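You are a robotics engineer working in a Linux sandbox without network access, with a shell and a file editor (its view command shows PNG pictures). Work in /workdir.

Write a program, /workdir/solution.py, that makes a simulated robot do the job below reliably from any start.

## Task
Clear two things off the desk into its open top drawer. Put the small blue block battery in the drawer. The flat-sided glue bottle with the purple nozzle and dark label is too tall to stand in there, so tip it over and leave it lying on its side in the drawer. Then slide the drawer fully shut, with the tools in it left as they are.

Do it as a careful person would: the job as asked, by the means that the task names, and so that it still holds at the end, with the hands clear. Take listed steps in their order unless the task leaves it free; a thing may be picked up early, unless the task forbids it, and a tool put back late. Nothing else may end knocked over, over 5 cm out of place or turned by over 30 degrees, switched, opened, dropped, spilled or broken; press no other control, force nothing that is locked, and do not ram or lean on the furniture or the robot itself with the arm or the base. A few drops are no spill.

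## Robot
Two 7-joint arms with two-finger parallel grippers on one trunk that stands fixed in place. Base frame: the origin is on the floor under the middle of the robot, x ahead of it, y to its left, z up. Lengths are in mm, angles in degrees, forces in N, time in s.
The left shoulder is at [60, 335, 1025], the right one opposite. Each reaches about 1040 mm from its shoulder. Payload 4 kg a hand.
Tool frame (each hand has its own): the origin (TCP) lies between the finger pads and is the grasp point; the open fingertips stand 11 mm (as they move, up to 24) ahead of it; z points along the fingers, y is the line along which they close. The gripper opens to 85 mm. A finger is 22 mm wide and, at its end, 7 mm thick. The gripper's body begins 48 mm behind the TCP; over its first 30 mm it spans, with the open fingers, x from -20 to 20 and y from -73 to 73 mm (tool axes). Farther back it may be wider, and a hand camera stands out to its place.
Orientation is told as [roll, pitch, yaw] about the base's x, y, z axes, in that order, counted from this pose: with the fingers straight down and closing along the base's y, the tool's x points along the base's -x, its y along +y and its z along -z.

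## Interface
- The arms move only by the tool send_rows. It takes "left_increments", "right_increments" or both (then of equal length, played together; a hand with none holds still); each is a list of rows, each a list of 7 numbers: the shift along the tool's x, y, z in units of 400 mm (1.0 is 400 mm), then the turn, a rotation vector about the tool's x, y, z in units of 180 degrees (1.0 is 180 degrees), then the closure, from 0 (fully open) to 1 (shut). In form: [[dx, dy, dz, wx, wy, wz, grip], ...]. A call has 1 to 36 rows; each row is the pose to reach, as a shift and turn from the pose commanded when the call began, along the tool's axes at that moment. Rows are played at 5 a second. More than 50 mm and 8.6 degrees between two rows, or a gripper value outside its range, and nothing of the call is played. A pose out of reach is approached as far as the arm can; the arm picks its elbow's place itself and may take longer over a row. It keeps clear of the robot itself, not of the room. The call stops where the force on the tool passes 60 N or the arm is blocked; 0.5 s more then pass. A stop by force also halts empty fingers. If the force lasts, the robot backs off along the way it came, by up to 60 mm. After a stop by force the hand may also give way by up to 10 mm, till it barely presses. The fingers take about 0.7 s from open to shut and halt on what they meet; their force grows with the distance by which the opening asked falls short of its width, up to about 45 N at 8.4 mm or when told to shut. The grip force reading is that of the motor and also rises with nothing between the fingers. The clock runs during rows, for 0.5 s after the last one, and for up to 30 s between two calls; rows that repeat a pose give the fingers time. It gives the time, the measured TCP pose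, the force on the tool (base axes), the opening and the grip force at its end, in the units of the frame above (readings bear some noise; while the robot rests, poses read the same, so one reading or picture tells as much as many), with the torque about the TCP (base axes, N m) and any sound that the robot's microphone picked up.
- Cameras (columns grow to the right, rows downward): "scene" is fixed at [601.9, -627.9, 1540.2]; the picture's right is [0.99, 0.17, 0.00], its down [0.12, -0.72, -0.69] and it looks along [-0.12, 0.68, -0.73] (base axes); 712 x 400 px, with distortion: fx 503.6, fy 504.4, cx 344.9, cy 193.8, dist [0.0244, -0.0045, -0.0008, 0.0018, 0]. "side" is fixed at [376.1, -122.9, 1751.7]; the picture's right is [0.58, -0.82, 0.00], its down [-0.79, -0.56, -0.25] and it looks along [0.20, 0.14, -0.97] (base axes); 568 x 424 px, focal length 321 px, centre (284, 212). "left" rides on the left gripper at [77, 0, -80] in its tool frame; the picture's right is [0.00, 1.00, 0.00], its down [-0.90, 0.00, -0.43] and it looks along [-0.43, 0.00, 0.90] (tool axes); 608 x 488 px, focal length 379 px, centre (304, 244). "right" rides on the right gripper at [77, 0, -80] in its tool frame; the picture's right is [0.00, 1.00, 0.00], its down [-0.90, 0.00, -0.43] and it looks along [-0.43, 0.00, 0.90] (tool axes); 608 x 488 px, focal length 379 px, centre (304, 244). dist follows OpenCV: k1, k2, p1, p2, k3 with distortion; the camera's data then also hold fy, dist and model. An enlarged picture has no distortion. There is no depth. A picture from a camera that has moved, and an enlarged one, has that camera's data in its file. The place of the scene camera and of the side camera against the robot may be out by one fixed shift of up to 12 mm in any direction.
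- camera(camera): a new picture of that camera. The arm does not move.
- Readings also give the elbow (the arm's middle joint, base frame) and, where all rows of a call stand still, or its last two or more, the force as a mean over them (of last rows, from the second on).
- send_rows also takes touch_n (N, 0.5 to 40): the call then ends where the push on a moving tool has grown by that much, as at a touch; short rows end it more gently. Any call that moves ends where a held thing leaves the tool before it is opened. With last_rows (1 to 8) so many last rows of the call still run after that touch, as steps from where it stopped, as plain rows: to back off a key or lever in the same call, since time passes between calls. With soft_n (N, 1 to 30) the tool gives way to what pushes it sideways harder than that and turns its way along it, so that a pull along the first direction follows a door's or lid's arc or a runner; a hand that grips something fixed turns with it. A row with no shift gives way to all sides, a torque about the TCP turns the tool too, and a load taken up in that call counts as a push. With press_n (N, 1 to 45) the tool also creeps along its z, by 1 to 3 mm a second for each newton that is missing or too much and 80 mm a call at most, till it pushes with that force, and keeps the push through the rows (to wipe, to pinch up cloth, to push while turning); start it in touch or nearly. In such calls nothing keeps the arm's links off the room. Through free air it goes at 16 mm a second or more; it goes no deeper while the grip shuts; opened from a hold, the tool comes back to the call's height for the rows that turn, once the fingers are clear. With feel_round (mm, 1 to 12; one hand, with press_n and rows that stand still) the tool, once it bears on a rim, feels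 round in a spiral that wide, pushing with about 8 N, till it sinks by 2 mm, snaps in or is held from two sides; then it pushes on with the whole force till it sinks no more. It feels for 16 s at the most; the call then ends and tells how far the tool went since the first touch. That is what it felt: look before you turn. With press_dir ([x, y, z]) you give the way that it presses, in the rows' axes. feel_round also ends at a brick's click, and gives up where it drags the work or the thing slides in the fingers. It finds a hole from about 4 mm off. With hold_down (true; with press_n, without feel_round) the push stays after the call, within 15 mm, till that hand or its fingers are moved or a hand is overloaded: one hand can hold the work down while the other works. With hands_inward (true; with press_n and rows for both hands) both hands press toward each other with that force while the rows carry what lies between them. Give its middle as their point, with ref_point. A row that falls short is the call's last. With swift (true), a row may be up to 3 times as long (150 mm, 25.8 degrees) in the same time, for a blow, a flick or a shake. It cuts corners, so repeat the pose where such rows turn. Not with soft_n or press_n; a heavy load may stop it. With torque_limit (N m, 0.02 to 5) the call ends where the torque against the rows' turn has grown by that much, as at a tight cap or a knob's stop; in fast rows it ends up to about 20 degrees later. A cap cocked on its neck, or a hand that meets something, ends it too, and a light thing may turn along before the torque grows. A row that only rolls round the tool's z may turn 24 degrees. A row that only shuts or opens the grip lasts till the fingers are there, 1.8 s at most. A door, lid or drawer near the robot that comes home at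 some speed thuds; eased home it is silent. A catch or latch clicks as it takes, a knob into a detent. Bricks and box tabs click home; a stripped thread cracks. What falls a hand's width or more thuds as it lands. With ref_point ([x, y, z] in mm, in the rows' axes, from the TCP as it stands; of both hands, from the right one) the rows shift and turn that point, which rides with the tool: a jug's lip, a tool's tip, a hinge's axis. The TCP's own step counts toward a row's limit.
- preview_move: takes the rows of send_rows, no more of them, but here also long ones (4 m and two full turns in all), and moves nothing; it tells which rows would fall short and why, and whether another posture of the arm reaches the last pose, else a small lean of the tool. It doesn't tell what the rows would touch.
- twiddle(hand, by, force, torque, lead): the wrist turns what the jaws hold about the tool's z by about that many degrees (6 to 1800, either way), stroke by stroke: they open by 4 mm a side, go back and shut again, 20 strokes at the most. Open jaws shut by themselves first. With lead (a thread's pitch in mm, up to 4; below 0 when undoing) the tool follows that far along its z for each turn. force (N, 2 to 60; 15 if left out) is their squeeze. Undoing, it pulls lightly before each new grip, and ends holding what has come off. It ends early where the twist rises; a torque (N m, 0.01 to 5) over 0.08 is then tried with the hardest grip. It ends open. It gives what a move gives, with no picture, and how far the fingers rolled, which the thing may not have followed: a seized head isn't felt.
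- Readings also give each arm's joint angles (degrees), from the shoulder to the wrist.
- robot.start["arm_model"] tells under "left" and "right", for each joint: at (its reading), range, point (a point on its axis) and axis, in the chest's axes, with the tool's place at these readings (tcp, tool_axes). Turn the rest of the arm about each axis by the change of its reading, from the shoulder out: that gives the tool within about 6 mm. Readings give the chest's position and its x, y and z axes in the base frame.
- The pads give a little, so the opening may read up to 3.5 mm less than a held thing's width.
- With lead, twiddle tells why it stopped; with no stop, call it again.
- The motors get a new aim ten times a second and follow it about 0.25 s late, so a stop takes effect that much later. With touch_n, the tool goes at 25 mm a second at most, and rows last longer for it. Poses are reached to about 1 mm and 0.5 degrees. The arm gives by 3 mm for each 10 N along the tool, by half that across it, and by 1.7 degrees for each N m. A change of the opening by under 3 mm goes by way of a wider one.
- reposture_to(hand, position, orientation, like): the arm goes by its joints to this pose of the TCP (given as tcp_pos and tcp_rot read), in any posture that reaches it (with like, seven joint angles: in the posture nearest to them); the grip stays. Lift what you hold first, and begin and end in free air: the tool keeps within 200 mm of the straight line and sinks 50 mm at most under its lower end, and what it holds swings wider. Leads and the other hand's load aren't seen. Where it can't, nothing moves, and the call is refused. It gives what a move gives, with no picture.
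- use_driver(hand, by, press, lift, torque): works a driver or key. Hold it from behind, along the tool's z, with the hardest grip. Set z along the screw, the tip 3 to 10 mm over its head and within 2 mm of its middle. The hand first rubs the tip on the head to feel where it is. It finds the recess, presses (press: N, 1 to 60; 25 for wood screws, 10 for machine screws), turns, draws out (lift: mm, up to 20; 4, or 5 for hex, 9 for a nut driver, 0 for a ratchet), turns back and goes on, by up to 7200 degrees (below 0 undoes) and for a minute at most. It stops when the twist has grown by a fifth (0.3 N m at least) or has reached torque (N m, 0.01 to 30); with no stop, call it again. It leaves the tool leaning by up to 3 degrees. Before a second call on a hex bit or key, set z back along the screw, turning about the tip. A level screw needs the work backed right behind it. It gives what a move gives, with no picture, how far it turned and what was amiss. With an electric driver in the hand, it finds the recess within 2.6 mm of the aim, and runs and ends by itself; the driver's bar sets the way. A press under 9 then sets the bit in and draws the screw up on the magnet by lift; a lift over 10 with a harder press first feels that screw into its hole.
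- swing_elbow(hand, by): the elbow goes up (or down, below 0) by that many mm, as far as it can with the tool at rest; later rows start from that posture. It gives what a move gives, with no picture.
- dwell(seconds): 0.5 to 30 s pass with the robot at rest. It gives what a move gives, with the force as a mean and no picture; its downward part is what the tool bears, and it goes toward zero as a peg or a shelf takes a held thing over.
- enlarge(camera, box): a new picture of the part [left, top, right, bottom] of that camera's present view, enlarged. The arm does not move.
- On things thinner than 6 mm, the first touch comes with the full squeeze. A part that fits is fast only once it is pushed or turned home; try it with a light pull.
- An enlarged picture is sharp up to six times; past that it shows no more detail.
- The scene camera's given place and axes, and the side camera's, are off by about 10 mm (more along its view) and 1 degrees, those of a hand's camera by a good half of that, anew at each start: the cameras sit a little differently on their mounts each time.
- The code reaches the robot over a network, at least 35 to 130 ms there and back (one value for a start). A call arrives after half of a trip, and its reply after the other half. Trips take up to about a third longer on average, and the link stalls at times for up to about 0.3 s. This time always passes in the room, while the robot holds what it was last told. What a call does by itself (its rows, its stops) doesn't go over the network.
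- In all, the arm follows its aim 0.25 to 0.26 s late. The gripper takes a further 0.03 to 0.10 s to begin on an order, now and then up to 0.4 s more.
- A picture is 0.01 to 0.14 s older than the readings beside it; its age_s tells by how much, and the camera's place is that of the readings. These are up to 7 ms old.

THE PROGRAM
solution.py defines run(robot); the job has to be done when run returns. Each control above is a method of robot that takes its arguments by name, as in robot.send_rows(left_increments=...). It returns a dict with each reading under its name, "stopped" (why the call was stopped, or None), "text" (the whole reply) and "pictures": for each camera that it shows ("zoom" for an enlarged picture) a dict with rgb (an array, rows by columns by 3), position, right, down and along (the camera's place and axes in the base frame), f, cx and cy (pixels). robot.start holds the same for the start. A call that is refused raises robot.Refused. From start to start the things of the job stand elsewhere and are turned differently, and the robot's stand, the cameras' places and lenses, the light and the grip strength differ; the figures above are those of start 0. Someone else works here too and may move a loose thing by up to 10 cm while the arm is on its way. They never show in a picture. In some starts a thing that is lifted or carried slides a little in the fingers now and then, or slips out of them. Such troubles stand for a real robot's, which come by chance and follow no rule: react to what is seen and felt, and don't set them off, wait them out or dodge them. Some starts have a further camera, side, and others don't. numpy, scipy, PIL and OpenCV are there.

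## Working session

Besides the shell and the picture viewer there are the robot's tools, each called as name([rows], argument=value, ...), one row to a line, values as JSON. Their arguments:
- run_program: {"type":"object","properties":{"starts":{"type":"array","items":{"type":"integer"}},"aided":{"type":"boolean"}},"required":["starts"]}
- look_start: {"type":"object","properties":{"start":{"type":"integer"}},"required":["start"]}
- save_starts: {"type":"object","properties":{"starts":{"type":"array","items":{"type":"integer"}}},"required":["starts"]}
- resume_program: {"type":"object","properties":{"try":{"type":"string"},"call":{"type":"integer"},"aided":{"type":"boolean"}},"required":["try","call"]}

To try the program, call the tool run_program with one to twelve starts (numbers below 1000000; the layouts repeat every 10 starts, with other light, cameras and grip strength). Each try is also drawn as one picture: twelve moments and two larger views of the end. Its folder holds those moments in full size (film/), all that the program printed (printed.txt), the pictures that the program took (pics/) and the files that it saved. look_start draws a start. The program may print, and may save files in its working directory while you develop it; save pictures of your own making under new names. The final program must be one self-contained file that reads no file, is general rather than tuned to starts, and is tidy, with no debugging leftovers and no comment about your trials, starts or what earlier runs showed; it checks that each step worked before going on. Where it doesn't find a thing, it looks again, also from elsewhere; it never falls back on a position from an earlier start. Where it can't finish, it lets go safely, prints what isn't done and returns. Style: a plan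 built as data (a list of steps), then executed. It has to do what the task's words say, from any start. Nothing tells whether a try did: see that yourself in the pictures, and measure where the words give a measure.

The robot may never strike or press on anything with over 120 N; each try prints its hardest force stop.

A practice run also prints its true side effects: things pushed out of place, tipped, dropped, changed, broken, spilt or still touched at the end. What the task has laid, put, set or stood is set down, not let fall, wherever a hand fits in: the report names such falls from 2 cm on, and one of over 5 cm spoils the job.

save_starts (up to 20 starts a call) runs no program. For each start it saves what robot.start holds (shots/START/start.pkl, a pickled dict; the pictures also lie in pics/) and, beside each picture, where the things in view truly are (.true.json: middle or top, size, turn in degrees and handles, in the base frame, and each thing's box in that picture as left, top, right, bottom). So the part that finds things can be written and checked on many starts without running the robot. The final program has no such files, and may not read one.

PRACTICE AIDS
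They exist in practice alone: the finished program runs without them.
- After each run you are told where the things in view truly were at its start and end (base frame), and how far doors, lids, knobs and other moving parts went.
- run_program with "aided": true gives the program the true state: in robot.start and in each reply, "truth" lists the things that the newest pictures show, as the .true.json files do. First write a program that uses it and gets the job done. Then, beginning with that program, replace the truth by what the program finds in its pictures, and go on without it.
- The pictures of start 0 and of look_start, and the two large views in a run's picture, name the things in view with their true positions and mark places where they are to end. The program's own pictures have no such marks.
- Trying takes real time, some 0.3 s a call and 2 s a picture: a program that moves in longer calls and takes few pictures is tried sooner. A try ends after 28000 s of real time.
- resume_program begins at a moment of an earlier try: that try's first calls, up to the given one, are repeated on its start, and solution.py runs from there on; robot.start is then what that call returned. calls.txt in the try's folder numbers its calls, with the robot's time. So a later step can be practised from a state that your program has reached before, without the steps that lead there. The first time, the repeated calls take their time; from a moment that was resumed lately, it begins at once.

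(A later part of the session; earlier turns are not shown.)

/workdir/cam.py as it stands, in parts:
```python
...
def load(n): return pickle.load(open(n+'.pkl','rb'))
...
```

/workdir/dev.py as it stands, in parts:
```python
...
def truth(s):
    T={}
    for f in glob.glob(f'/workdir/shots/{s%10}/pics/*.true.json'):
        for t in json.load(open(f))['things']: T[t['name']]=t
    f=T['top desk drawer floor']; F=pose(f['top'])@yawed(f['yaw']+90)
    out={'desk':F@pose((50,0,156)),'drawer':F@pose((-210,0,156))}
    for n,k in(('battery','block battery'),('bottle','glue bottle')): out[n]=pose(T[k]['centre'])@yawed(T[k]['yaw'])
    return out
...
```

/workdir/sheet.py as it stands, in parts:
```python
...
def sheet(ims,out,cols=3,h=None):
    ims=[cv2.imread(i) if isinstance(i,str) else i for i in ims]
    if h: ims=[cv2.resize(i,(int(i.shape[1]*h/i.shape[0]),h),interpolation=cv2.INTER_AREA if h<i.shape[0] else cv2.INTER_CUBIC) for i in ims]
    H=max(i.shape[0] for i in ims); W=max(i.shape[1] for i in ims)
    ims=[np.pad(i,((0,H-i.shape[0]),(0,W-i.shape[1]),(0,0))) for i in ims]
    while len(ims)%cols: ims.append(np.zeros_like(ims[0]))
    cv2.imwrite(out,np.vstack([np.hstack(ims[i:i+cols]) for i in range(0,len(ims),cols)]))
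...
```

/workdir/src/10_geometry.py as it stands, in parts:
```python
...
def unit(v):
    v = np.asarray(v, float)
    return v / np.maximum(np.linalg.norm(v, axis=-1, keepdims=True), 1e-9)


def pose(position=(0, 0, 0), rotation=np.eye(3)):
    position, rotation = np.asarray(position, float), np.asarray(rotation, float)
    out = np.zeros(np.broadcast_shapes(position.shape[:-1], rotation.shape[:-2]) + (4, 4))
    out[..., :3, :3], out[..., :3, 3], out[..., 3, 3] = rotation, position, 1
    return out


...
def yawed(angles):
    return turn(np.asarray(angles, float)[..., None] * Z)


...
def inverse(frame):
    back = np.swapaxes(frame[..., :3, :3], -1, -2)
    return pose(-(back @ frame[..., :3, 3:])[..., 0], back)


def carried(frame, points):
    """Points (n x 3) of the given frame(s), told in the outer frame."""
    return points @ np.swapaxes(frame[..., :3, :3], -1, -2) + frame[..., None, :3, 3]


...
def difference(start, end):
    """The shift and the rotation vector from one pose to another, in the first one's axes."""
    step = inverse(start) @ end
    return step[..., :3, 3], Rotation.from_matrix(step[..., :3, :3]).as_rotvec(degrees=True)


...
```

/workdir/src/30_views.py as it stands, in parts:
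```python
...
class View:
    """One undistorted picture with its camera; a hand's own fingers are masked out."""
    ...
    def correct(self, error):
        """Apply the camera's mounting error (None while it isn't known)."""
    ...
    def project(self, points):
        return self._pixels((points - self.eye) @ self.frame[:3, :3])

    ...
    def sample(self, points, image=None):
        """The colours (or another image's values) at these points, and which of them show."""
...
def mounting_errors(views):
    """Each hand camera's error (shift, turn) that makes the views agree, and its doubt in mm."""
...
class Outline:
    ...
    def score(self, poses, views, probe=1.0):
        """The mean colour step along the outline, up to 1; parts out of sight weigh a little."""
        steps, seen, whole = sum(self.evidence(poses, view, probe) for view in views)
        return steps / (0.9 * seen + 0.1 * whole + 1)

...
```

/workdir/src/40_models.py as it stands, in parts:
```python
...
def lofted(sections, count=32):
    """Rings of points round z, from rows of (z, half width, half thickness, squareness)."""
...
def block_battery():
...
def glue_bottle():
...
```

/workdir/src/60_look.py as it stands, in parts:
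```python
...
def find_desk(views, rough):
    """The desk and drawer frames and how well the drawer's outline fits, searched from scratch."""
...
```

```bash
cd /workdir && cat src/30_views.py src/40_models.py
```

```text
# ---------------------------------------------------------------------------------- pictures

WARM, BLUE, PURPLE, DARK, ANY = range(5)


class View:
    """One undistorted picture with its camera; a hand's own fingers are masked out."""

    def __init__(self, picture, hand=None, gap=OPEN):
        self.hand, self.gap = hand, gap
        self.given = pose(picture["position"],
                          np.stack([picture[k] for k in ("right", "down", "along")], 1))
        self.focal = np.array([picture["f"], picture.get("fy", picture["f"])])
        self.centre = np.array([picture["cx"], picture["cy"]]) - 0.5
        self.rgb = np.ascontiguousarray(picture["rgb"])
        if "dist" in picture:
            lens = np.vstack([np.c_[np.diag(self.focal), self.centre], Z])
            self.rgb = cv2.undistort(self.rgb, lens, np.array(picture["dist"], float))
        r, g, b = cv2.split(np.log(cv2.GaussianBlur(self.rgb.astype(np.float32), (0, 0), 0.7) + 12))
        self.colours = cv2.merge([r - b, np.minimum(b - g, 2 * (g - r) + 0.1),
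                                  np.minimum(r - g, b - g), -(r + g + b) / 3])
        self._features = None
        self.correct(None)

    def correct(self, error):
        """Apply the camera's mounting error (None while it isn't known)."""
        offset = np.eye(4) if error is None else pose(error[:3]) @ turn(error[3:])
        self.frame = self.given @ offset
        self.eye = self.frame[:3, 3]
        fingers = np.zeros(self.rgb.shape[:2], np.uint8)
        if self.hand:
            for box in finger_boxes(self.gap):
                seen = carried(inverse(CAMERA_MOUNT @ offset), corners(*box))
                cv2.fillConvexPoly(fingers, cv2.convexHull(np.int32(self._pixels(seen))), 1)
            fingers = cv2.dilate(fingers, np.ones((45 if error is None else 11,) * 2, np.uint8))
        self.open = fingers == 0

    def _pixels(self, seen):
        return seen[..., :2] / np.maximum(seen[..., 2:], 1.0) * self.focal + self.centre

    def project(self, points):
        return self._pixels((points - self.eye) @ self.frame[:3, :3])

    def sights(self, pixels):
        """Unit directions of pixels in the camera's own axes."""
        flat = (np.asarray(pixels, float) - self.centre) / self.focal
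        return unit(np.concatenate([flat, np.ones(flat.shape[:-1] + (1,))], -1))

    def ray(self, pixels):
        return self.sights(pixels) @ self.frame[:3, :3].T

    def at_level(self, pixel, height):
        ray = self.ray(pixel)
        return self.eye + ray * (height - self.eye[2]) / min(ray[2], -1e-3)

    def sample(self, points, image=None):
        """The colours (or another image's values) at these points, and which of them show."""
        pixels = self.project(points.reshape(-1, 3)).astype(np.float32)
        size = self.open.shape[::-1]
        cells = np.clip(pixels + 0.5, 0, np.subtract(size, 1)).astype(int)
        shows = ((pixels > 1) & (pixels < np.subtract(size, 2))).all(1)
        shows &= self.open[cells[:, 1], cells[:, 0]]
        rows = np.pad(pixels, ((0, 1024 - len(pixels) % 1024), (0, 0))).reshape(-1, 1024, 2)
        values = cv2.remap(self.colours if image is None else image, rows, None, cv2.INTER_LINEAR)
        values = values.reshape(rows.size // 2, -1)[:len(pixels)]
        return values.reshape(points.shape[:-1] + values.shape[-1:]), shows.reshape(points.shape[:-1])

    def blobs(self, channel, level):
        """(pixel, area) of the patches in which a colour channel passes the level."""
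        mask = np.uint8((self.colours[..., channel] > level) & self.open)
        mask = cv2.morphologyEx(mask, cv2.MORPH_CLOSE, np.ones((5, 5), np.uint8))
        _, _, stats, middles = cv2.connectedComponentsWithStats(mask)
        return [(m, s[4]) for m, s in zip(middles[1:], stats[1:]) if s[4] >= 12]

    def features(self):
        if self._features is None:
            grey = cv2.cvtColor(self.rgb, cv2.COLOR_RGB2GRAY)
            sift = cv2.SIFT_create(1500, contrastThreshold=0.01, enable_precise_upscale=True)
            points, descriptors = sift.detectAndCompute(grey, np.uint8(self.open))
            self._features = self.sights(np.reshape([p.pt for p in points], (-1, 2))), descriptors
        return self._features


def sight_errors(first, second, a, b):
    """By how many degrees matched lines of sight from two camera poses miss each other."""
    a, b = a @ first[:3, :3].T, b @ second[:3, :3].T
    baseline = unit(second[:3, 3] - first[:3, 3])
    across_a, across_b = np.cross(baseline, a), np.cross(baseline, b)
    return np.degrees(np.sum(across_a * b, 1) / np.sqrt(np.sum(across_a ** 2 + across_b ** 2, 1)))


def matched_sights(first, second):
    (a, a_marks), (b, b_marks) = first.features(), second.features()
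    if min(len(a), len(b)) < 2 or np.linalg.norm(first.eye - second.eye) < 30:
        return a[:0], b[:0]
    pairs = np.array([(best.queryIdx, best.trainIdx)
                      for best, other in cv2.BFMatcher().knnMatch(a_marks, b_marks, k=2)
                      if best.distance < 0.78 * other.distance], int).reshape(-1, 2)
    a, b = a[pairs[:, 0]], b[pairs[:, 1]]
    plausible = np.abs(sight_errors(first.given, second.given, a, b)) < 2
    return a[plausible], b[plausible]


def mounting_errors(views):
    """Each hand camera's error (shift, turn) that makes the views agree, and its doubt in mm."""
    pairs = [(first, second, *matched_sights(first, second))
             for first, second in itertools.combinations(views, 2)]
    pairs = [pair for pair in pairs if len(pair[2]) >= 8]
    usual = np.tile([5, 5, 5, 0.5, 0.5, 0.5], 2)
    noise = 0.05

    def misfit(errors):
        offset = {hand: pose(e[:3]) @ turn(e[3:]) for hand, e in zip(HANDS, errors.reshape(2, 6))}
        return np.concatenate([sight_errors(first.given @ offset[first.hand],
                                            second.given @ offset[second.hand], a, b) / noise
                               for first, second, a, b in pairs] + [errors / usual / 2])

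    errors = np.zeros(12)
    for tolerance in (10, 3, 1):
        fit = least_squares(misfit, errors, loss="cauchy", f_scale=tolerance, x_scale=usual)
        errors = fit.x
    spread = np.sqrt(np.diag(np.linalg.inv(fit.jac.T @ fit.jac + np.diag(usual ** -2.0))))
    doubt = (spread / usual * 5).reshape(2, 6).max(1)
    return dict(zip(HANDS, errors.reshape(2, 6))), dict(zip(HANDS, doubt))


class Outline:
    """Short edge pieces of a model, scored by the colour step that pictures show across them.

    A piece counts where it lies on the silhouette; a marking counts wherever it faces the camera.
    """

    def __init__(self, *groups):
        """Each group is (pieces, channel, outward); outward is None for silhouette pieces."""
        pieces = np.concatenate([group[0] for group in groups])
        self.middle, self.piece, self.first, self.second = pieces.transpose(1, 0, 2)
        self.channel = np.concatenate([np.full(len(p), channel) for p, channel, _ in groups])
        self.marking = np.concatenate([np.full(len(p), out is not None) for p, _, out in groups])
        self.outward = np.concatenate([p[:, 2] + p[:, 3] if out is None else p[:, 0] * 0 + out
                                       for p, _, out in groups])

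    def evidence(self, poses, view, probe):
        """For each pose: the summed colour steps, the length seen and the whole length (pixels)."""
        eyes = inverse(poses)[:, :3] @ np.r_[view.eye, 1]
        first, second = (eyes @ n.T > np.sum(n * self.middle, 1) for n in (self.first, self.second))
        which, edge = np.nonzero(np.where(self.marking, first | second, first != second))
        sight = self.middle[edge] - eyes[which]
        distance = np.linalg.norm(sight, axis=1)
        across = np.cross(self.piece[edge], sight) / distance[:, None]
        length = np.linalg.norm(across, axis=1) + 1e-9
        pixel = distance / view.focal[0]
        side = np.sign(np.sum(across * self.outward[edge], 1))
        across *= (side * np.maximum(probe, 1.3 * pixel) / length)[:, None]
        rotation = poses[which, :3, :3]
        middle = np.einsum("nij,nj->ni", rotation, self.middle[edge]) + poses[which, :3, 3]
        across = np.einsum("nij,nj->ni", rotation, across)
        (inside, outside), shows = view.sample(np.stack([middle - across, middle + across]))
        step = (inside - outside) / (0.12, 0.3, 0.25, 0.4)
        step = np.c_[step, np.hypot(step[:, WARM], 1.5 * step[:, DARK])]
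        step = step[np.arange(len(edge)), self.channel[edge]]
        weight = length / np.maximum(pixel, 0.5)
        seen = weight * shows.all(0)
        return np.array([np.bincount(which, w, len(poses))
                         for w in (seen * step / np.sqrt(1 + step ** 2), seen, weight)])

    def score(self, poses, views, probe=1.0):
        """The mean colour step along the outline, up to 1; parts out of sight weigh a little."""
        steps, seen, whole = sum(self.evidence(poses, view, probe) for view in views)
        return steps / (0.9 * seen + 0.1 * whole + 1)

    def fitted(self, start, views, spread, axes=np.eye(3), rounds=7):
        """The best pose near start and its score; spread bounds shift and turn along the axes."""
        random = np.random.default_rng(0)
        spread = np.array(spread, float)
        count = 20 * np.count_nonzero(spread)
        pivot = pose(start[:3, 3], axes)
        size = np.percentile(np.linalg.norm(self.middle, axis=1), 50)

        def varied(changes):
            return pivot @ pose(changes[:, :3]) @ turn(changes[:, 3:]) @ inverse(pivot) @ start

        mean = np.zeros(6)
        for _ in range(rounds):
            changes = np.vstack([mean, mean + spread * random.standard_normal((count, 6))])
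            probe = min(6.0, 0.7 * max(spread[:3].max(), np.radians(spread[3:].max()) * size / 2))
            order = np.argsort(-self.score(varied(changes), views, probe))
            best = changes[order[:count // 7 + 2]]
            spread = 0.3 * spread + 0.7 * np.sqrt(np.mean((best - 0.5 * (mean + best.mean(0))) ** 2, 0))
            mean = best.mean(0)
        found = varied(mean[None])
        return found[0], self.score(found, views, 1.5)[0]


# ------------------------------------------------------------------------------------ models

# The desk, in the desk frame; the drawer, in a frame that lies on the face of its front panel.
DESK_HEIGHT, DESK_THICKNESS, DESK_END, DESK_WORK_DEPTH = 750.0, 25.0, -230.0, 420.0
PANEL_SHUT, FULL_TRAVEL = 40.0, 380.0
PANEL = ((0, -208, -183), (18, 208, -31))
HANDLE = ((-41, -86, -97), (0, 86, -83))
DRAWER_INSIDE, DRAWER_OUTSIDE, DRAWER_FRONT, DRAWER_BACK = 168.0, 180.0, 30.0, 400.0
DRAWER_RIM, DRAWER_FLOOR = -58.0, -156.0


def desk_edge_outline():
    edges = box_edges((0, -200, -DESK_THICKNESS), (700, 700, 0), 15)
    return Outline((edges[edges[:, 0, 0] == 0], WARM, None))


def drawer_outline():
    panel = box_edges(*PANEL, 12)
    panel = panel[(panel[:, 0, 2] > -110) | (panel[:, 0, 0] == 0)]
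    walls = box_edges((40, -DRAWER_OUTSIDE, -168), (220, DRAWER_OUTSIDE, DRAWER_RIM - 3), 12)
    return Outline((panel, WARM, None), (walls[walls[:, 1, 0] > 0], ANY, None))


def lofted(sections, count=32):
    """Rings of points round z, from rows of (z, half width, half thickness, squareness)."""
    z, a, b, power = np.array(sections, float).T[..., None]
    angle = 2 * np.pi * np.arange(count) / count
    cos, sin = np.cos(angle), np.sin(angle)
    radius = (np.abs(cos) ** power + np.abs(sin) ** power) ** (-1 / power)
    return np.stack([a * radius * cos, b * radius * sin, z + 0 * cos], -1)


def ring_edges(rings):
    """Edge pieces of the closed surface through the rings, in the form that box_edges gives."""
    around, upward = np.roll(rings, -1, 1) - rings, np.diff(rings, axis=0)
    faces = unit(np.cross(around[:-1] + around[1:], upward + np.roll(upward, -1, 1)))
    capped = np.concatenate([faces[:1] * 0 - Z, faces, faces[:1] * 0 + Z])
    sides = np.stack([rings[:-1] + upward / 2, upward, faces, np.roll(faces, 1, 1)], 2)
    rims = np.stack([rings + around / 2, around, capped[:-1], capped[1:]], 2)
    return np.concatenate([sides, rims]).reshape(-1, 4, 3)


def grasps_round(closing_axis, approaches, points, depths):
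    """Tool poses in a thing's frame, from both sides and with the camera either way round."""
    return np.array([side @ facing(point - depth * unit(way), way, np.cross(closing_axis, way) * sign)
                     for way, point, depth, sign, side in itertools.product(
                         approaches, np.array(points, float), depths, (1, -1), yawed([0, 180]))])


@dataclass
class Thing:
    """A loose thing.  Its z runs from foot to top, and half a turn about z leaves it the same."""
    name: str
    outline: Outline
    surface: np.ndarray      # points on its surface
    colour: int              # the channel in which it stands out ...
    landmark: np.ndarray     # ... round this point
    rests: tuple             # poses in which it rests on the plane z = 0
    stowed: tuple            # those of them that will do in the drawer
    grasps: np.ndarray       # tool poses in its frame, and for each of them ...
    widths: np.ndarray       # ... what lies between the pads
    merits: np.ndarray       # ... and how much it is preferred, in mm of clearance
    pose: np.ndarray = None


def block_battery():
    half = np.array([13, 8.75, 22.5])
    edges = box_edges(0.4 - half, half - 0.4, 4)
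    upright, flat, on_edge = pose(22.5 * Z), pose(8.75 * Z) @ turn(90 * X), pose(13 * Z) @ turn(90 * Y)
    angles = np.radians(np.arange(-90, 91, 15))[:, None]
    across = [grasps_round(closing, np.cos(angles) * other + np.sin(angles) * Z, [(0, 0, 0)], (11, 17))
              for closing, other in ((Y, X), (X, Y))]
    grasps = np.concatenate(across)
    widths = np.repeat([17.5, 26.0], len(across[0]))
    depths = np.linalg.norm(grasps[:, :3, 3], axis=1)
    return Thing("battery", Outline((edges, BLUE, None)), box_edges(-half, half, 9)[:, 0], BLUE,
                 np.zeros(3), (upright, flat, on_edge), (upright, flat, on_edge), grasps, widths,
                 -0.5 * (depths - 11) - 0.2 * (widths - 17.5))


def glue_bottle():
    body = lofted([(-60, 30.5, 18.5, 2.7)] + [(z, 33, 21, 2.7) for z in np.linspace(-56, 35, 10)]
                  + [(42, 30.8, 20.2, 2.6), (50, 26, 17.3, 2.4), (60, 19.3, 15, 2.2), (69, 13.5, 13, 2)])
    cap = lofted([(z, 14.5, 14.5, 2) for z in (72, 77, 83, 88.5)], 20)
    nozzle = lofted([(z, r, r, 2) for z, r in zip(np.linspace(91, 115, 5), np.linspace(7, 3.3, 5))], 12)
    groups = [(ring_edges(body), ANY, None), (ring_edges(cap), PURPLE, None),
              (ring_edges(nozzle)[np.r_[:48, 96:108]], PURPLE, None)]
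    for x, y in grid((-1, 1), (-1, 1)):
        normal = unit((0.55 * x, 0.83 * y, 0))
        label = [((26.5 * x, 15.6 * y, z), 9 * Z, normal, normal) for z in range(-42, 10, 9)]
        groups.append((np.array(label), DARK, (x, -0.66 * y, 0)))
    upright, flat = pose(60 * Z), pose(21 * Z) @ turn(-90 * X)

    def pitched(way, angles):
        angles = np.radians(angles)[:, None]
        return np.cos(angles) * way - np.sin(angles) * Z

    wide = grasps_round(X, pitched(Y, [0, 10, 15, 22, 30]), [(0, 0, -2), (0, 0, 10)], (4,))
    narrow = grasps_round(Y, pitched(X, [15, 30]), [(0, 0, 15)], (12,))
    grasps = np.concatenate([wide, narrow])
    surface = np.concatenate([body[::2, ::2], cap[::3, :16], nozzle[2::2].repeat(2, 1)[:, :16]])
    return Thing("glue bottle", Outline(*groups), surface.reshape(-1, 3), PURPLE, 86 * Z,
                 (upright, flat), (flat,), grasps, np.repeat([66.0, 42.0], [len(wide), len(narrow)]),
                 np.zeros(len(grasps)))
```

```bash
cd /workdir && cat src/50_room.py src/60_look.py dev.py survey_main.py sheet.py
```

```text
# -------------------------------------------------------------------------------------- room

CELL = 3.0
MAP_LOW, MAP_SIZE = np.array([-100.0, -900.0]), (480, 660)
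FAR = 60.0
SUPPORT_SINK = 7.0


def prism(points):
    """An upright obstacle round the points: (distance map, bottom, top)."""
    outline = cv2.convexHull(np.int32(np.round((points[:, 1::-1] - MAP_LOW[::-1]) / CELL * 16)))
    mask = cv2.fillConvexPoly(np.zeros(MAP_SIZE, np.uint8), outline, 1, shift=4)
    return slab(mask, points[:, 2].min(), points[:, 2].max())


def slab(mask, bottom, top):
    return cv2.distanceTransform(np.uint8(mask == 0), cv2.DIST_L2, 5) * CELL, bottom, top


def map_cells(points):
    cells = np.clip(((points[..., :2] - MAP_LOW) / CELL + 0.5).astype(int), 0, np.subtract(MAP_SIZE, 1))
    return cells[..., 0] * MAP_SIZE[1] + cells[..., 1]


def clearance(obstacles, poses, balls):
    """For each pose, the least distance from the balls (or points) to any obstacle, up to FAR."""
    radii = balls[:, 3] if balls.shape[1] == 4 else 0
    flat, least = poses.reshape(-1, 4, 4), []
    for chunk in np.array_split(flat, len(flat) // 200 + 1):
        points = carried(chunk, balls[:, :3])
        cells, height = map_cells(points), points[..., 2].astype(np.float32)
        squares = np.full(height.shape, 1e6, np.float32)
        for distance, bottom, top in obstacles:
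            beyond = np.maximum(np.maximum(np.float32(bottom) - height, height - np.float32(top)), 0)
            np.minimum(squares, np.minimum(distance.take(cells), 1e3) ** 2 + beyond ** 2, out=squares)
        least.append((np.sqrt(squares) - radii).min(1, initial=FAR))
    return np.concatenate(least).reshape(poses.shape[:-2])


def furniture(desk, drawer):
    """The desk, the drawer and the robot's stand as obstacles.

    Surfaces to set things on are put a little too low, so that the fingers may come near them.
    """
    inner, outer = DRAWER_INSIDE, DRAWER_OUTSIDE
    boxes = [(desk, (0, DESK_END, -DESK_THICKNESS), (800, 1400, -SUPPORT_SINK)),
             (desk, (DESK_WORK_DEPTH, DESK_END, 0), (800, 1400, 400)),
             (desk, (PANEL_SHUT + 18, -210, -700), (800, 210, -DESK_THICKNESS)),
             (drawer, *PANEL), (drawer, *HANDLE),
             (drawer, (18, -outer, -170), (DRAWER_BACK, outer, DRAWER_FLOOR - SUPPORT_SINK)),
             (drawer, (18, inner, -170), (DRAWER_BACK, outer, DRAWER_RIM)),
             (drawer, (18, -outer, -170), (DRAWER_BACK, -inner, DRAWER_RIM)),
             (drawer, (18, -outer, -170), (DRAWER_FRONT, outer, DRAWER_RIM)),
             (np.eye(4), (-90, -470, 0), (180, 470, 760))]
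    return merged([prism(carried(frame, corners(low, high))) for frame, low, high in boxes])


def merged(obstacles):
    """The same obstacles, with those of equal bottom and top joined."""
    joined = {}
    for distance, bottom, top in obstacles:
        key = round(bottom), round(top)
        joined[key] = np.minimum(joined.get(key, distance), distance)
    return [(distance, *key) for key, distance in joined.items()]


# ------------------------------------------------------------------------------------ seeing

HIGH = 290.0


def viewpoints(target, distances, tilts=(5, 20, 35, 50)):
    """Tool poses from which the hand camera looks at the target."""
    distance, tilt, side, roll = grid(distances, tilts, range(0, 360, 30), range(0, 360, 30)).T
    camera = pose(target) @ yawed(side) @ turn((180 - tilt)[:, None] * Y) @ yawed(roll - side)
    camera = camera @ pose(-distance[:, None] * Z) @ turn(-5 * X)
    return camera @ inverse(CAMERA_MOUNT)


def find_desk(views, rough):
    """The desk and drawer frames and how well the drawer's outline fits, searched from scratch."""
    edge, front = desk_edge_outline(), drawer_outline()
    yaw, distance = grid(np.arange(-80, 81, 2.5), np.arange(300, 1000, 12)).T
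    lines = yawed(yaw) @ pose(np.c_[distance, 0 * yaw - 150, 0 * yaw + DESK_HEIGHT])
    line = lines[edge.score(lines, views, 14).argmax()]
    fronts = line @ pose(grid(np.arange(-370, -100, 10), np.arange(-700, 800, 12), [0]))
    drawer = fronts[front.score(fronts, views, 7).argmax()]
    drawer, _ = front.fitted(drawer, views, (6, 15, 0, 0, 0, 2), drawer[:3, :3])
    drawer, quality = front.fitted(drawer, views, (2, 3, 0 if rough else 3, 0, 0, 0.4), drawer[:3, :3])
    edges = drawer @ pose(grid(np.arange(80, 380, 2), [0], [0]))
    desk = edges[edge.score(edges, views, 6 if rough else 3).argmax()]
    desk, _ = edge.fitted(desk, views, (2, 0, 0, 0, 0, 0), desk[:3, :3])
    return desk, drawer, quality

import glob,pickle,json,time,sys,os
_src=''.join(open(f).read() for f in sorted(glob.glob('/workdir/src/[0-9]*.py')))
exec(compile(_src,'all','exec'))
np.set_printoptions(precision=1,suppress=True,linewidth=200)
def truth(s):
    T={}
    for f in glob.glob(f'/workdir/shots/{s%10}/pics/*.true.json'):
        for t in json.load(open(f))['things']: T[t['name']]=t
    f=T['top desk drawer floor']; F=pose(f['top'])@yawed(f['yaw']+90)
    out={'desk':F@pose((50,0,156)),'drawer':F@pose((-210,0,156))}
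    for n,k in(('battery','block battery'),('bottle','glue bottle')): out[n]=pose(T[k]['centre'])@yawed(T[k]['yaw'])
    return out
def start(s): return pickle.load(open(f'/workdir/shots/{s}/start.pkl','rb'))
def startviews(s): return [View(p,c if c in HANDS else None) for c,p in start(s)['pictures'].items()]

def run(robot):
    import pickle,time
    d=Driver(robot); rec=[]
    V=[View(p,c if c in HANDS else None) for c,p in robot.start['pictures'].items()]
    for c,p in robot.start['pictures'].items(): rec.append(dict(pic=dict(p),hand=c if c in HANDS else None,gap=85,tag='start'))
    desk,drawer,q=find_desk(V,True); print(desk[:3,3],drawer[:3,3],q)
    def goto(h,T):
        if d.can_follow(h,[T]): d.follow(h,[T],240); how='rows'
        else:
            m,like=d.arms[h].postures([T])[0]; d.reposture(h,T,like); how='reposture'
        e1=apart(d.tool(h),T); d.rest(h)
        print(h,how,np.round(T[:3,3]),np.round(e1,2),np.round(apart(d.tool(h),T),2),d.readings[h+'_joint angles'],d.readings['t'])
    def park(h):
        s=d.arms[h].side; goto(h,pose((380,s*480,1100))@yawed(s*50)@pose(rotation=FINGERS_DOWN))
    def look(h,target,n,dist,tag,low=1040):
        P=viewpoints(target,dist); P=P[(P[:,2,3]>low)&(P[:,2,3]<low+120)]; P=P[d.arms[h].slack(P)>50]; seen=[]
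        for i in range(n):
            if not len(P): print('no viewpoint',h,tag); return
            s,a=apart(d.tool(h),P); dirs=unit((P@CAMERA_MOUNT)[:,:3,3]-target); cost=s+3*a
            for w in seen: cost=cost+25*np.maximum(0,35-np.degrees(np.arccos(np.clip(dirs@w,-1,1))))
            for k in np.argsort(cost)[:30]:
                if d.arms[h].postures([d.tool(h),P[k]])[0][0]>5: break
            goto(h,P[k]); seen.append(dirs[k]); rec.append(dict(pic=dict(d.picture(h)),hand=h,gap=d.gap(h),tag=tag))
    park('right')
    look('left',carried(desk,np.array([[130,320,30.]]))[0],3,(400,480),'desk')
    look('left',carried(drawer,np.array([[130,0,-100.]]))[0],2,(480,560,640),'drawer',980)
    park('left')
    look('right',carried(drawer,np.array([[130,0,-100.]]))[0],2,(480,560,640),'drawer',980)
    look('right',carried(desk,np.array([[150,50,0.]]))[0],2,(450,550,650),'desk')
    pickle.dump(rec,open('rec.pkl','wb'))
import sys,cv2,numpy as np
def sheet(ims,out,cols=3,h=None):
    ims=[cv2.imread(i) if isinstance(i,str) else i for i in ims]
    if h: ims=[cv2.resize(i,(int(i.shape[1]*h/i.shape[0]),h),interpolation=cv2.INTER_AREA if h<i.shape[0] else cv2.INTER_CUBIC) for i in ims]
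    H=max(i.shape[0] for i in ims); W=max(i.shape[1] for i in ims)
    ims=[np.pad(i,((0,H-i.shape[0]),(0,W-i.shape[1]),(0,0))) for i in ims]
    while len(ims)%cols: ims.append(np.zeros_like(ims[0]))
    cv2.imwrite(out,np.vstack([np.hstack(ims[i:i+cols]) for i in range(0,len(ims),cols)]))
if __name__=='__main__': sheet(sys.argv[4:],sys.argv[1],int(sys.argv[2]),int(sys.argv[3]))
```

View /workdir/start0/pics/000_scene.png

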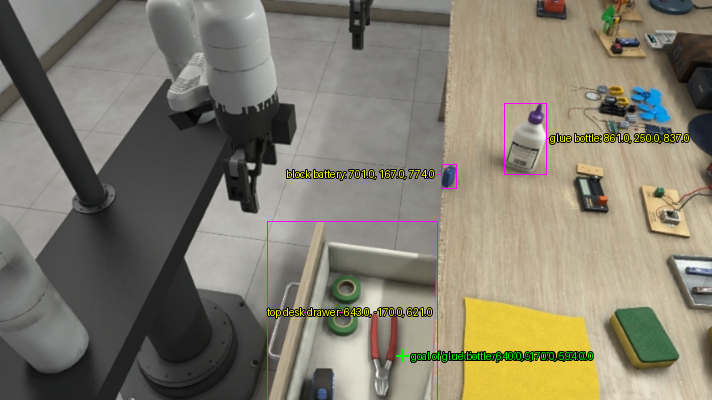

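```bash
cd /workdir && ls runs runs/005_start1 && cat > t2.py <<'E'
from dev import *
from sheet import sheet
def rec(s): return pickle.load(open(f'runs/005_start{s}/rec.pkl','rb'))
if __name__=='__main__':
    r=rec(int(sys.argv[1]))
    sheet([x['pic']['rgb'][...,::-1] for x in r if x['tag']!='start'],'viz/s.png',3,400)
E
python t2.py 1
```

```text
runs:
002_start0
003_start0
004_start1
004_start7
005_start1
005_start10
005_start2
005_start3
005_start4
005_start5
005_start6
005_start7
005_start8
005_start9

runs/005_start1:
calls.txt
film
film.png
pics
printed.txt
rec.pkl
solution.py
```

View /workdir/viz/s.png

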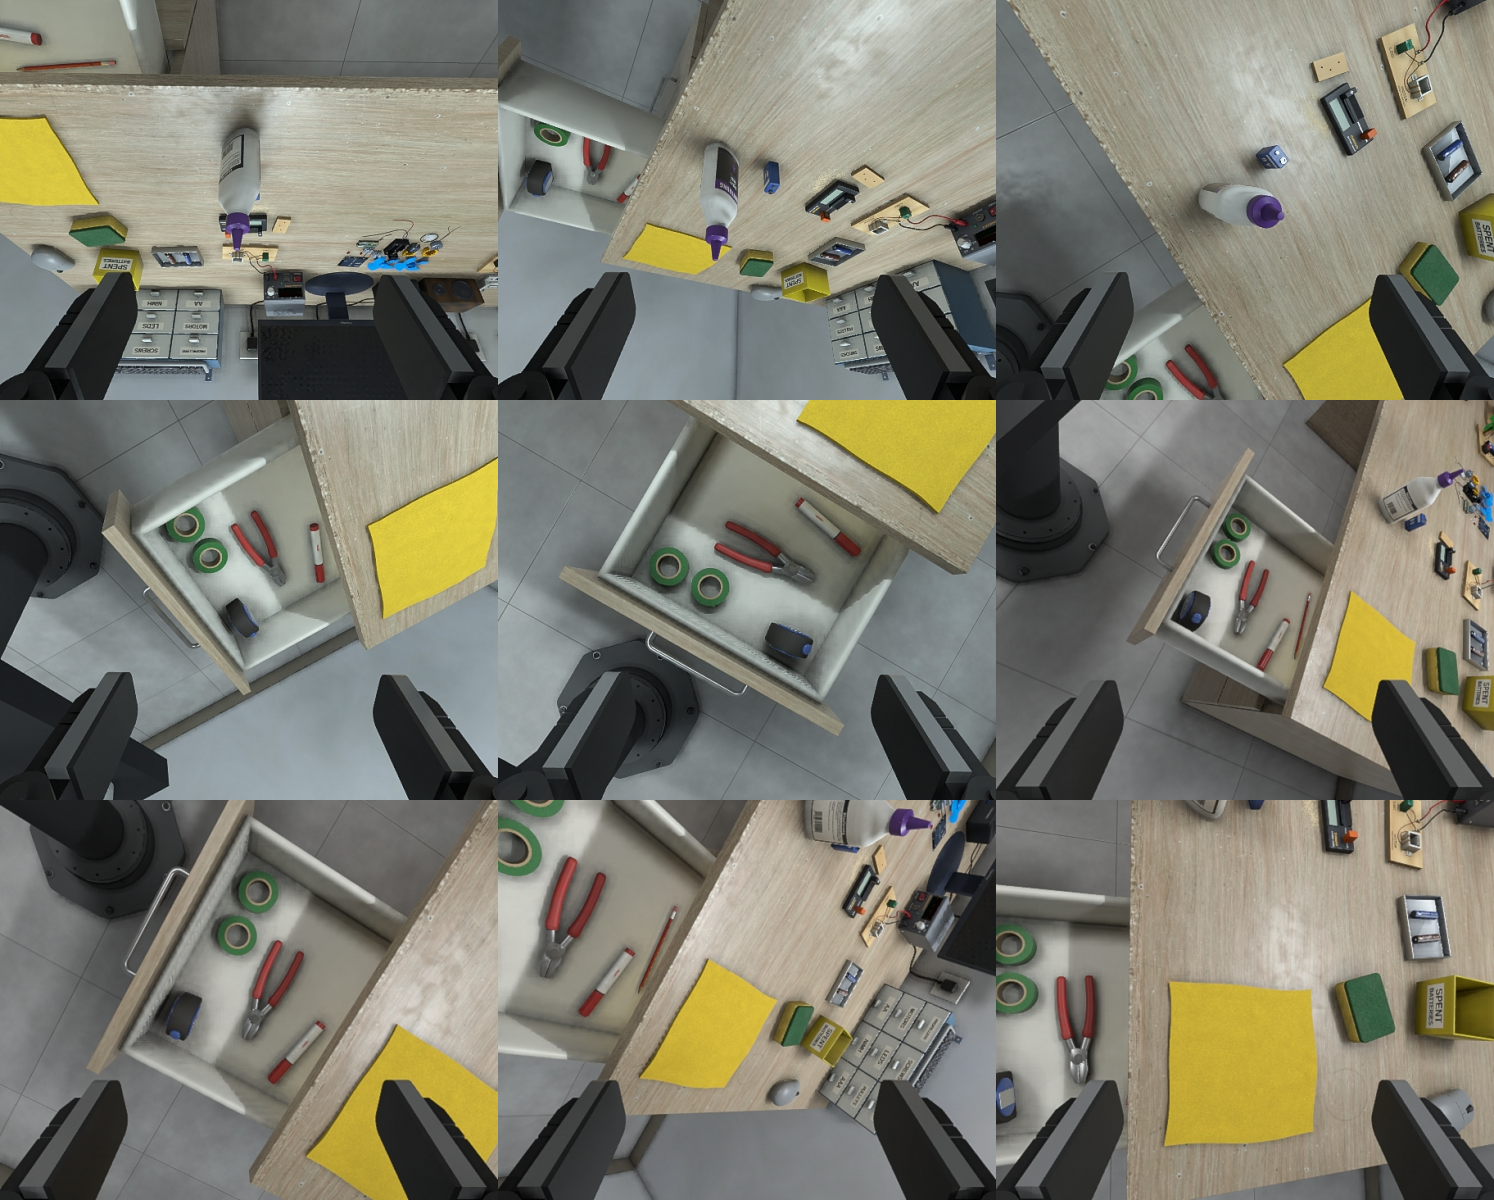

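```bash
cd /workdir && cat > t3.py <<'E'
from t2 import *
out={}
for s in range(1,11):
    r=rec(s); t0=time.time()
    V=[View(x['pic'],x['hand'],x['gap']) for x in r]
    H=[v for v in V if v.hand]
    t1=time.time()
    E,doubt=mounting_errors(H)
    t2=time.time()
    for v in H: v.correct(E[v.hand])
    out[s]=E
    T=truth(s)
    desk,drawer,q=find_desk(H,False); t3=time.time()
    print(s,'L',np.round(E['left'],2),'R',np.round(E['right'],2),np.round(list(doubt.values()),2),'t %.1f %.1f %.1f'%(t1-t0,t2-t1,t3-t2))
    print('   desk',np.r_[difference(T['desk'],desk)],'drawer',np.r_[difference(T['drawer'],drawer)],round(q,2))
pickle.dump(out,open('errs.pkl','wb'))
E
python t3.py
```

```text
1 L [-2.3 -1.9  5.4 -0.  -0.1 -0.6] R [ 1.  -1.  10.9  0.5 -0.4  0.1] [0.3 0.3] t 0.3 5.2 9.1
   desk [ 0.5 -0.2  1.3  0.   0.  -0.1] drawer [ 0.7  0.2  1.3  0.   0.  -0.1] 0.65
2 L [-0.1 -4.1  7.9  0.5 -0.3 -0.6] R [-5.4  0.9  7.1  0.2  0.2 -0.3] [0.2 0.3] t 0.2 6.5 8.7
   desk [-0.5  0.3  1.1  0.   0.   0. ] drawer [0.1 0.2 1.1 0.  0.  0. ] 0.61
3 L [ 0.5  1.8 -8.9 -0.1 -0.   0.1] R [ 2.5  0.4 -1.7  0.3 -0.2  0.4] [0.2 0.2] t 0.2 5.4 9.2
   desk [-0.   0.3  1.   0.   0.  -0.1] drawer [ 0.1  0.5  1.   0.   0.  -0.1] 0.61
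4 L [-3.8  2.2 -2.7  0.2 -0.2 -0.5] R [  2.8  -0.2 -11.1  -0.1  -0.4   0.1] [0.2 0.3] t 0.2 4.8 9.0
   desk [ 0.9 -0.2  0.9  0.   0.   0.1] drawer [ 0.6 -0.5  0.9  0.   0.   0.1] 0.65
5 L [-0.7  2.1 -0.8 -0.5  0.4 -0.8] R [ 0.1  3.7  6.8 -0.1  0.1 -0.1] [0.2 0.3] t 0.2 5.2 8.5
   desk [0.9 0.9 0.6 0.  0.  0.1] drawer [-0.2  0.4  0.6  0.   0.   0.1] 0.61
6 L [-0.3 -5.2  9.9 -0.1 -0.1 -0.7] R [ 0.8 -1.1 -3.3 -0.1  0.4 -0.1] [0.3 0.3] t 0.2 6.7 9.3
   desk [-0.4  0.8  0.3  0.   0.  -0. ] drawer [-0.8  0.9  0.3  0.   0.  -0. ] 0.66
7 L [-0.5 -3.5  3.8  0.4  0.5  0.3] R [ 3.8 -7.7 -2.6  0.1  0.2 -0. ] [0.3 0.4] t 0.2 6.5 8.6
   desk [ 1.4  0.5 -0.3  0.   0.  -0. ] drawer [ 1.5  0.7 -0.3  0.   0.  -0. ] 0.62
8 L [ 0.5  3.8  3.5  0.1 -0.4 -0.1] R [-1.1 -2.4 -5.4 -0.1 -0.6 -0.2] [0.3 0.3] t 0.2 5.8 9.2
   desk [0.4 0.1 0.2 0.  0.  0.1] drawer [-0.8 -0.3  0.2  0.   0.   0.1] 0.62
9 L [ 1.8 -5.6  5.1  0.5 -0.3  0.1] R [ 3.2 -0.9 -6.9 -0.2 -0.4 -0. ] [0.2 0.3] t 0.2 6.4 8.7
   desk [ 0.6  0.6  1.   0.   0.  -0. ] drawer [ 0.2  0.8  1.   0.   0.  -0. ] 0.63
10 L [  5.7   3.9 -10.5  -0.1  -0.   -0.8] R [ 1.8 -4.9  2.7 -0.2  0.8  0.3] [0.2 0.3] t 0.1 5.3 9.1
   desk [-0.2 -0.3  1.   0.   0.  -0. ] drawer [ 0.1 -0.2  1.   0.   0.  -0. ] 0.64
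```

```bash
cd /workdir && cat >> t2.py <<'E'
def views(s):
    r=rec(s); E=pickle.load(open('errs.pkl','rb'))[s]
    V=[View(x['pic'],x['hand'],x['gap']) for x in r]
    for v,x in zip(V,r):
        v.tag=x['tag']
        if v.hand: v.correct(E[v.hand])
    return V
def overlay(v,outline,P,size=200,k=None,draw=True,R=None):
    c=v.project(P[:3,3]); 
    if R is None: R=np.linalg.norm(outline.middle,axis=1).max()*1.15
    r=R*v.focal[0]/np.linalg.norm(P[:3,3]-v.eye); k=size/2/r
    M=np.array([[k,0,size/2-k*c[0]],[0,k,size/2-k*c[1]]])
    im=cv2.warpAffine(v.rgb[...,::-1].copy(),M,(size,size),flags=cv2.INTER_CUBIC)
    if draw:
        eye=(inverse(P)@np.r_[v.eye,1])[:3]
        f,s=(np.sum(n*(eye-outline.middle),1)>0 for n in(outline.first,outline.second))
        on=np.where(outline.marking,f|s,f!=s)
        for m in v.project(carried(P,outline.middle[on])):
            p=M@np.r_[m,1]; cv2.circle(im,(int(round(p[0])),int(round(p[1]))),1,(0,255,0),-1)
    return im
E
cat > t4.py <<'E'
from t2 import *
B=block_battery(); G=glue_bottle()
ims=[]
for s in (1,2,3,5,6,8):
    V=[v for v in views(s) if v.hand]; T=truth(s)
    P=T['bottle']@pose((0,0,60-87.5)); Q=T['battery']@pose((0,0,22.5-24))
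    print(s,[round(G.outline.score((P@yawed(a))[None],V,1.5)[0],2) for a in(0,90)],[round(B.outline.score((Q@yawed(a))[None],V,1.0)[0],2) for a in(0,90)])
    U=[v for v in V if v.tag=='desk'][:3]
    ims+=[overlay(v,G.outline,P,250) for v in U]+[overlay(v,B.outline,Q,250,R=45) for v in U]
sheet(ims,'viz/s.png',6)
E
python t4.py
```

```text
1 [np.float64(0.47), np.float64(0.3)] [np.float64(0.33), np.float64(0.21)]
2 [np.float64(0.43), np.float64(0.31)] [np.float64(0.55), np.float64(0.27)]
3 [np.float64(0.5), np.float64(0.32)] [np.float64(0.54), np.float64(0.28)]
5 [np.float64(0.51), np.float64(0.35)] [np.float64(0.53), np.float64(0.27)]
6 [np.float64(0.6), np.float64(0.36)] [np.float64(0.61), np.float64(0.19)]
8 [np.float64(0.51), np.float64(0.32)] [np.float64(0.65), np.float64(0.23)]
```

View /workdir/viz/s.png

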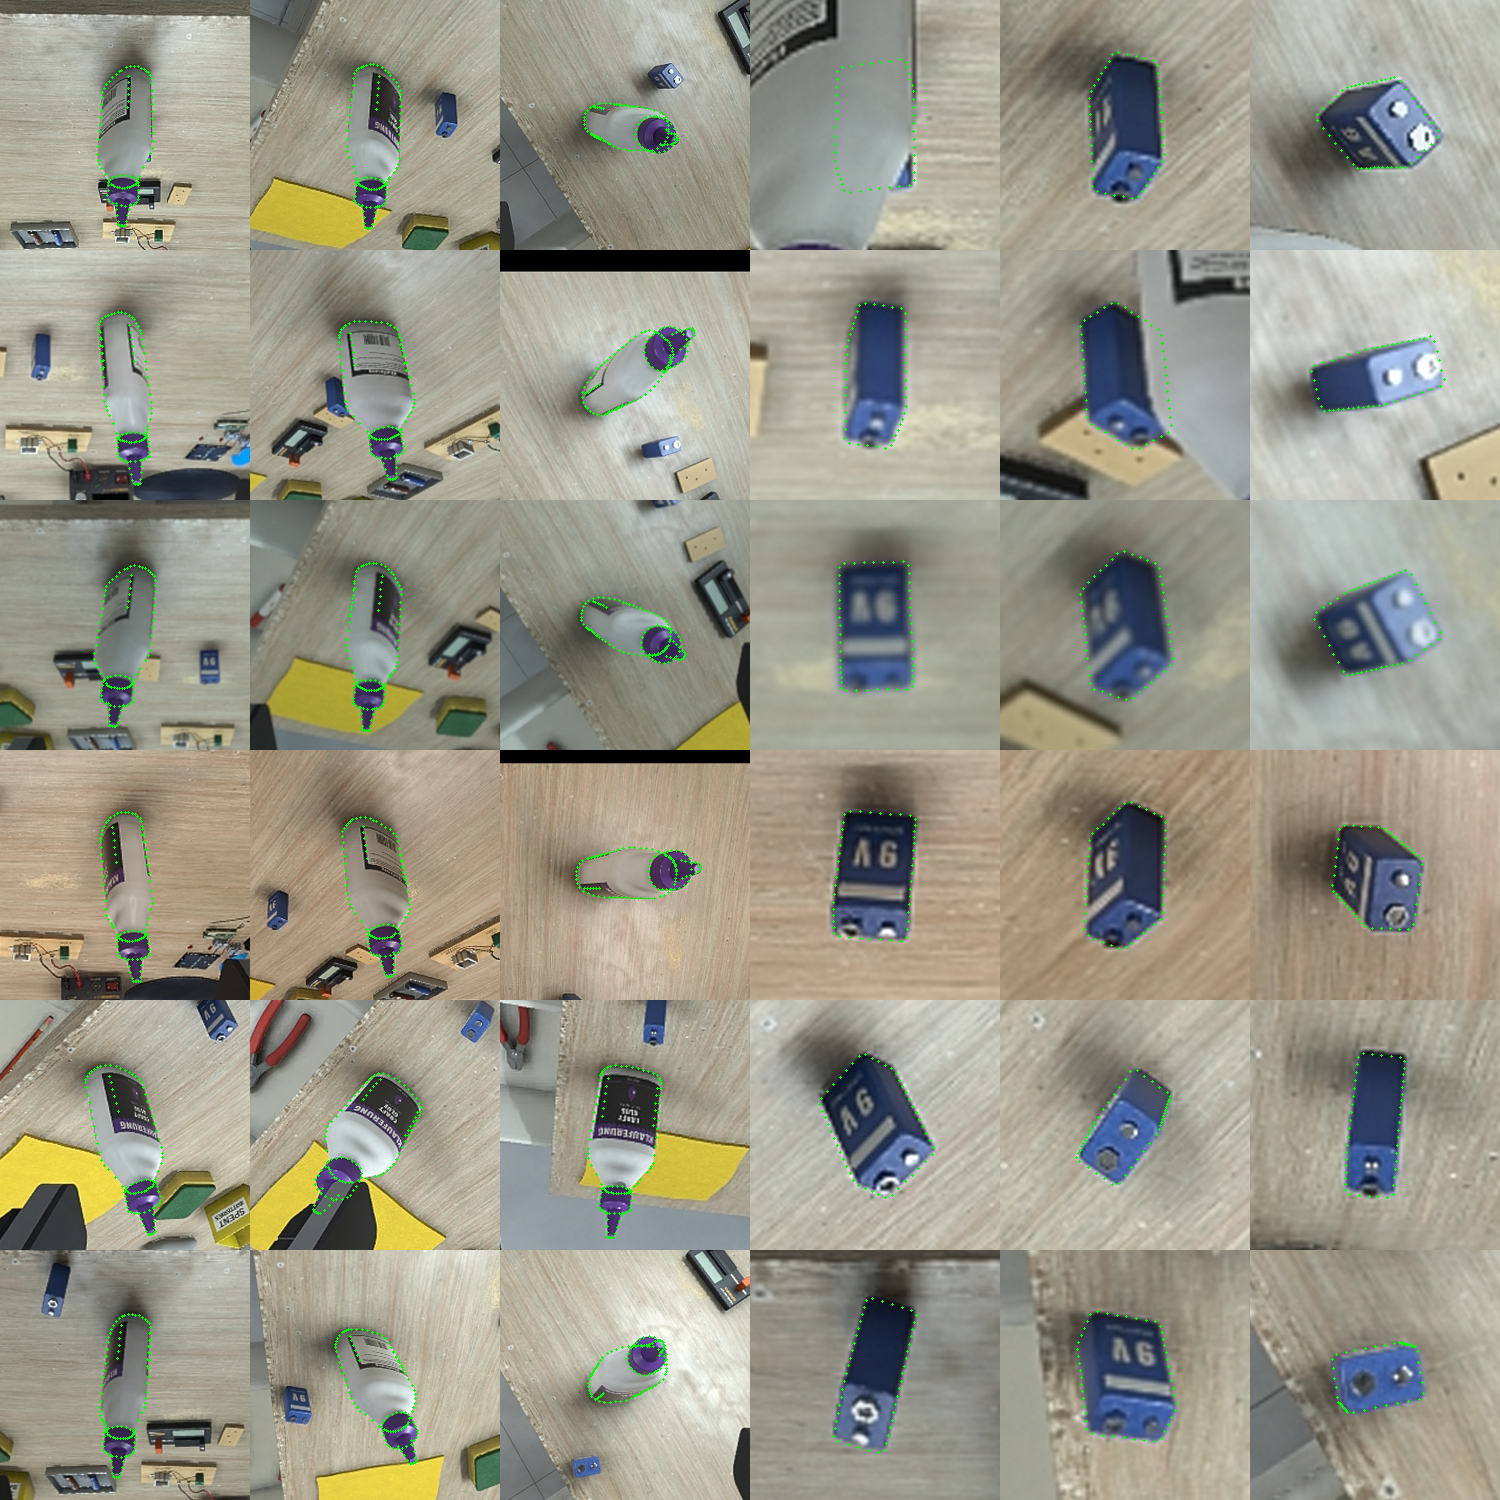

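```bash
cd /workdir && cat > t5.py <<'E'
from t2 import *
G=glue_bottle()
rings=lofted([(z,33,21,2.7) for z in np.arange(35,-60,-0.5)],720)
n=unit(np.cross(np.roll(rings,-1,1)-rings,Z))
ims=[]
for ss in ((1,2,3),(4,5,6),(7,8,9,10)):
  acc=np.zeros(rings.shape); W=np.zeros(rings.shape[:2])
  for s in ss:
    T=truth(s); P=T['bottle']@pose((0,0,60-87.5))
    for v in [v for v in views(s) if v.hand and v.tag=='desk']:
        pts=carried(P,rings.reshape(-1,3)).reshape(rings.shape)
        c,shows=v.sample(pts,v.rgb.astype(np.float32))
        w=np.maximum(np.sum(unit(v.eye-pts)*(n@P[:3,:3].T),-1),0)**4*shows
        acc+=c*w[...,None]; W+=w
  im=np.uint8(acc/(W[...,None]+1e-9))[...,::-1].copy()
  for a in range(0,720,30): cv2.line(im,(a,0),(a,6),(0,255,0)); cv2.putText(im,str(a//2),(a,16),0,0.3,(0,0,255))
  ims.append(cv2.resize(im,None,fx=2,fy=2))
sheet(ims,'viz/s.png',1)
for a in range(15,65,5): print(a,rings[0,a*2])
E
python t5.py
```

```text
15 [32.7  5.6 35. ]
20 [32.2  7.5 35. ]
25 [31.6  9.4 35. ]
30 [30.6 11.2 35. ]
35 [29.3 13.  35. ]
40 [27.6 14.7 35. ]
45 [25.5 16.2 35. ]
50 [23.1 17.6 35. ]
55 [20.5 18.6 35. ]
60 [17.7 19.5 35. ]
```

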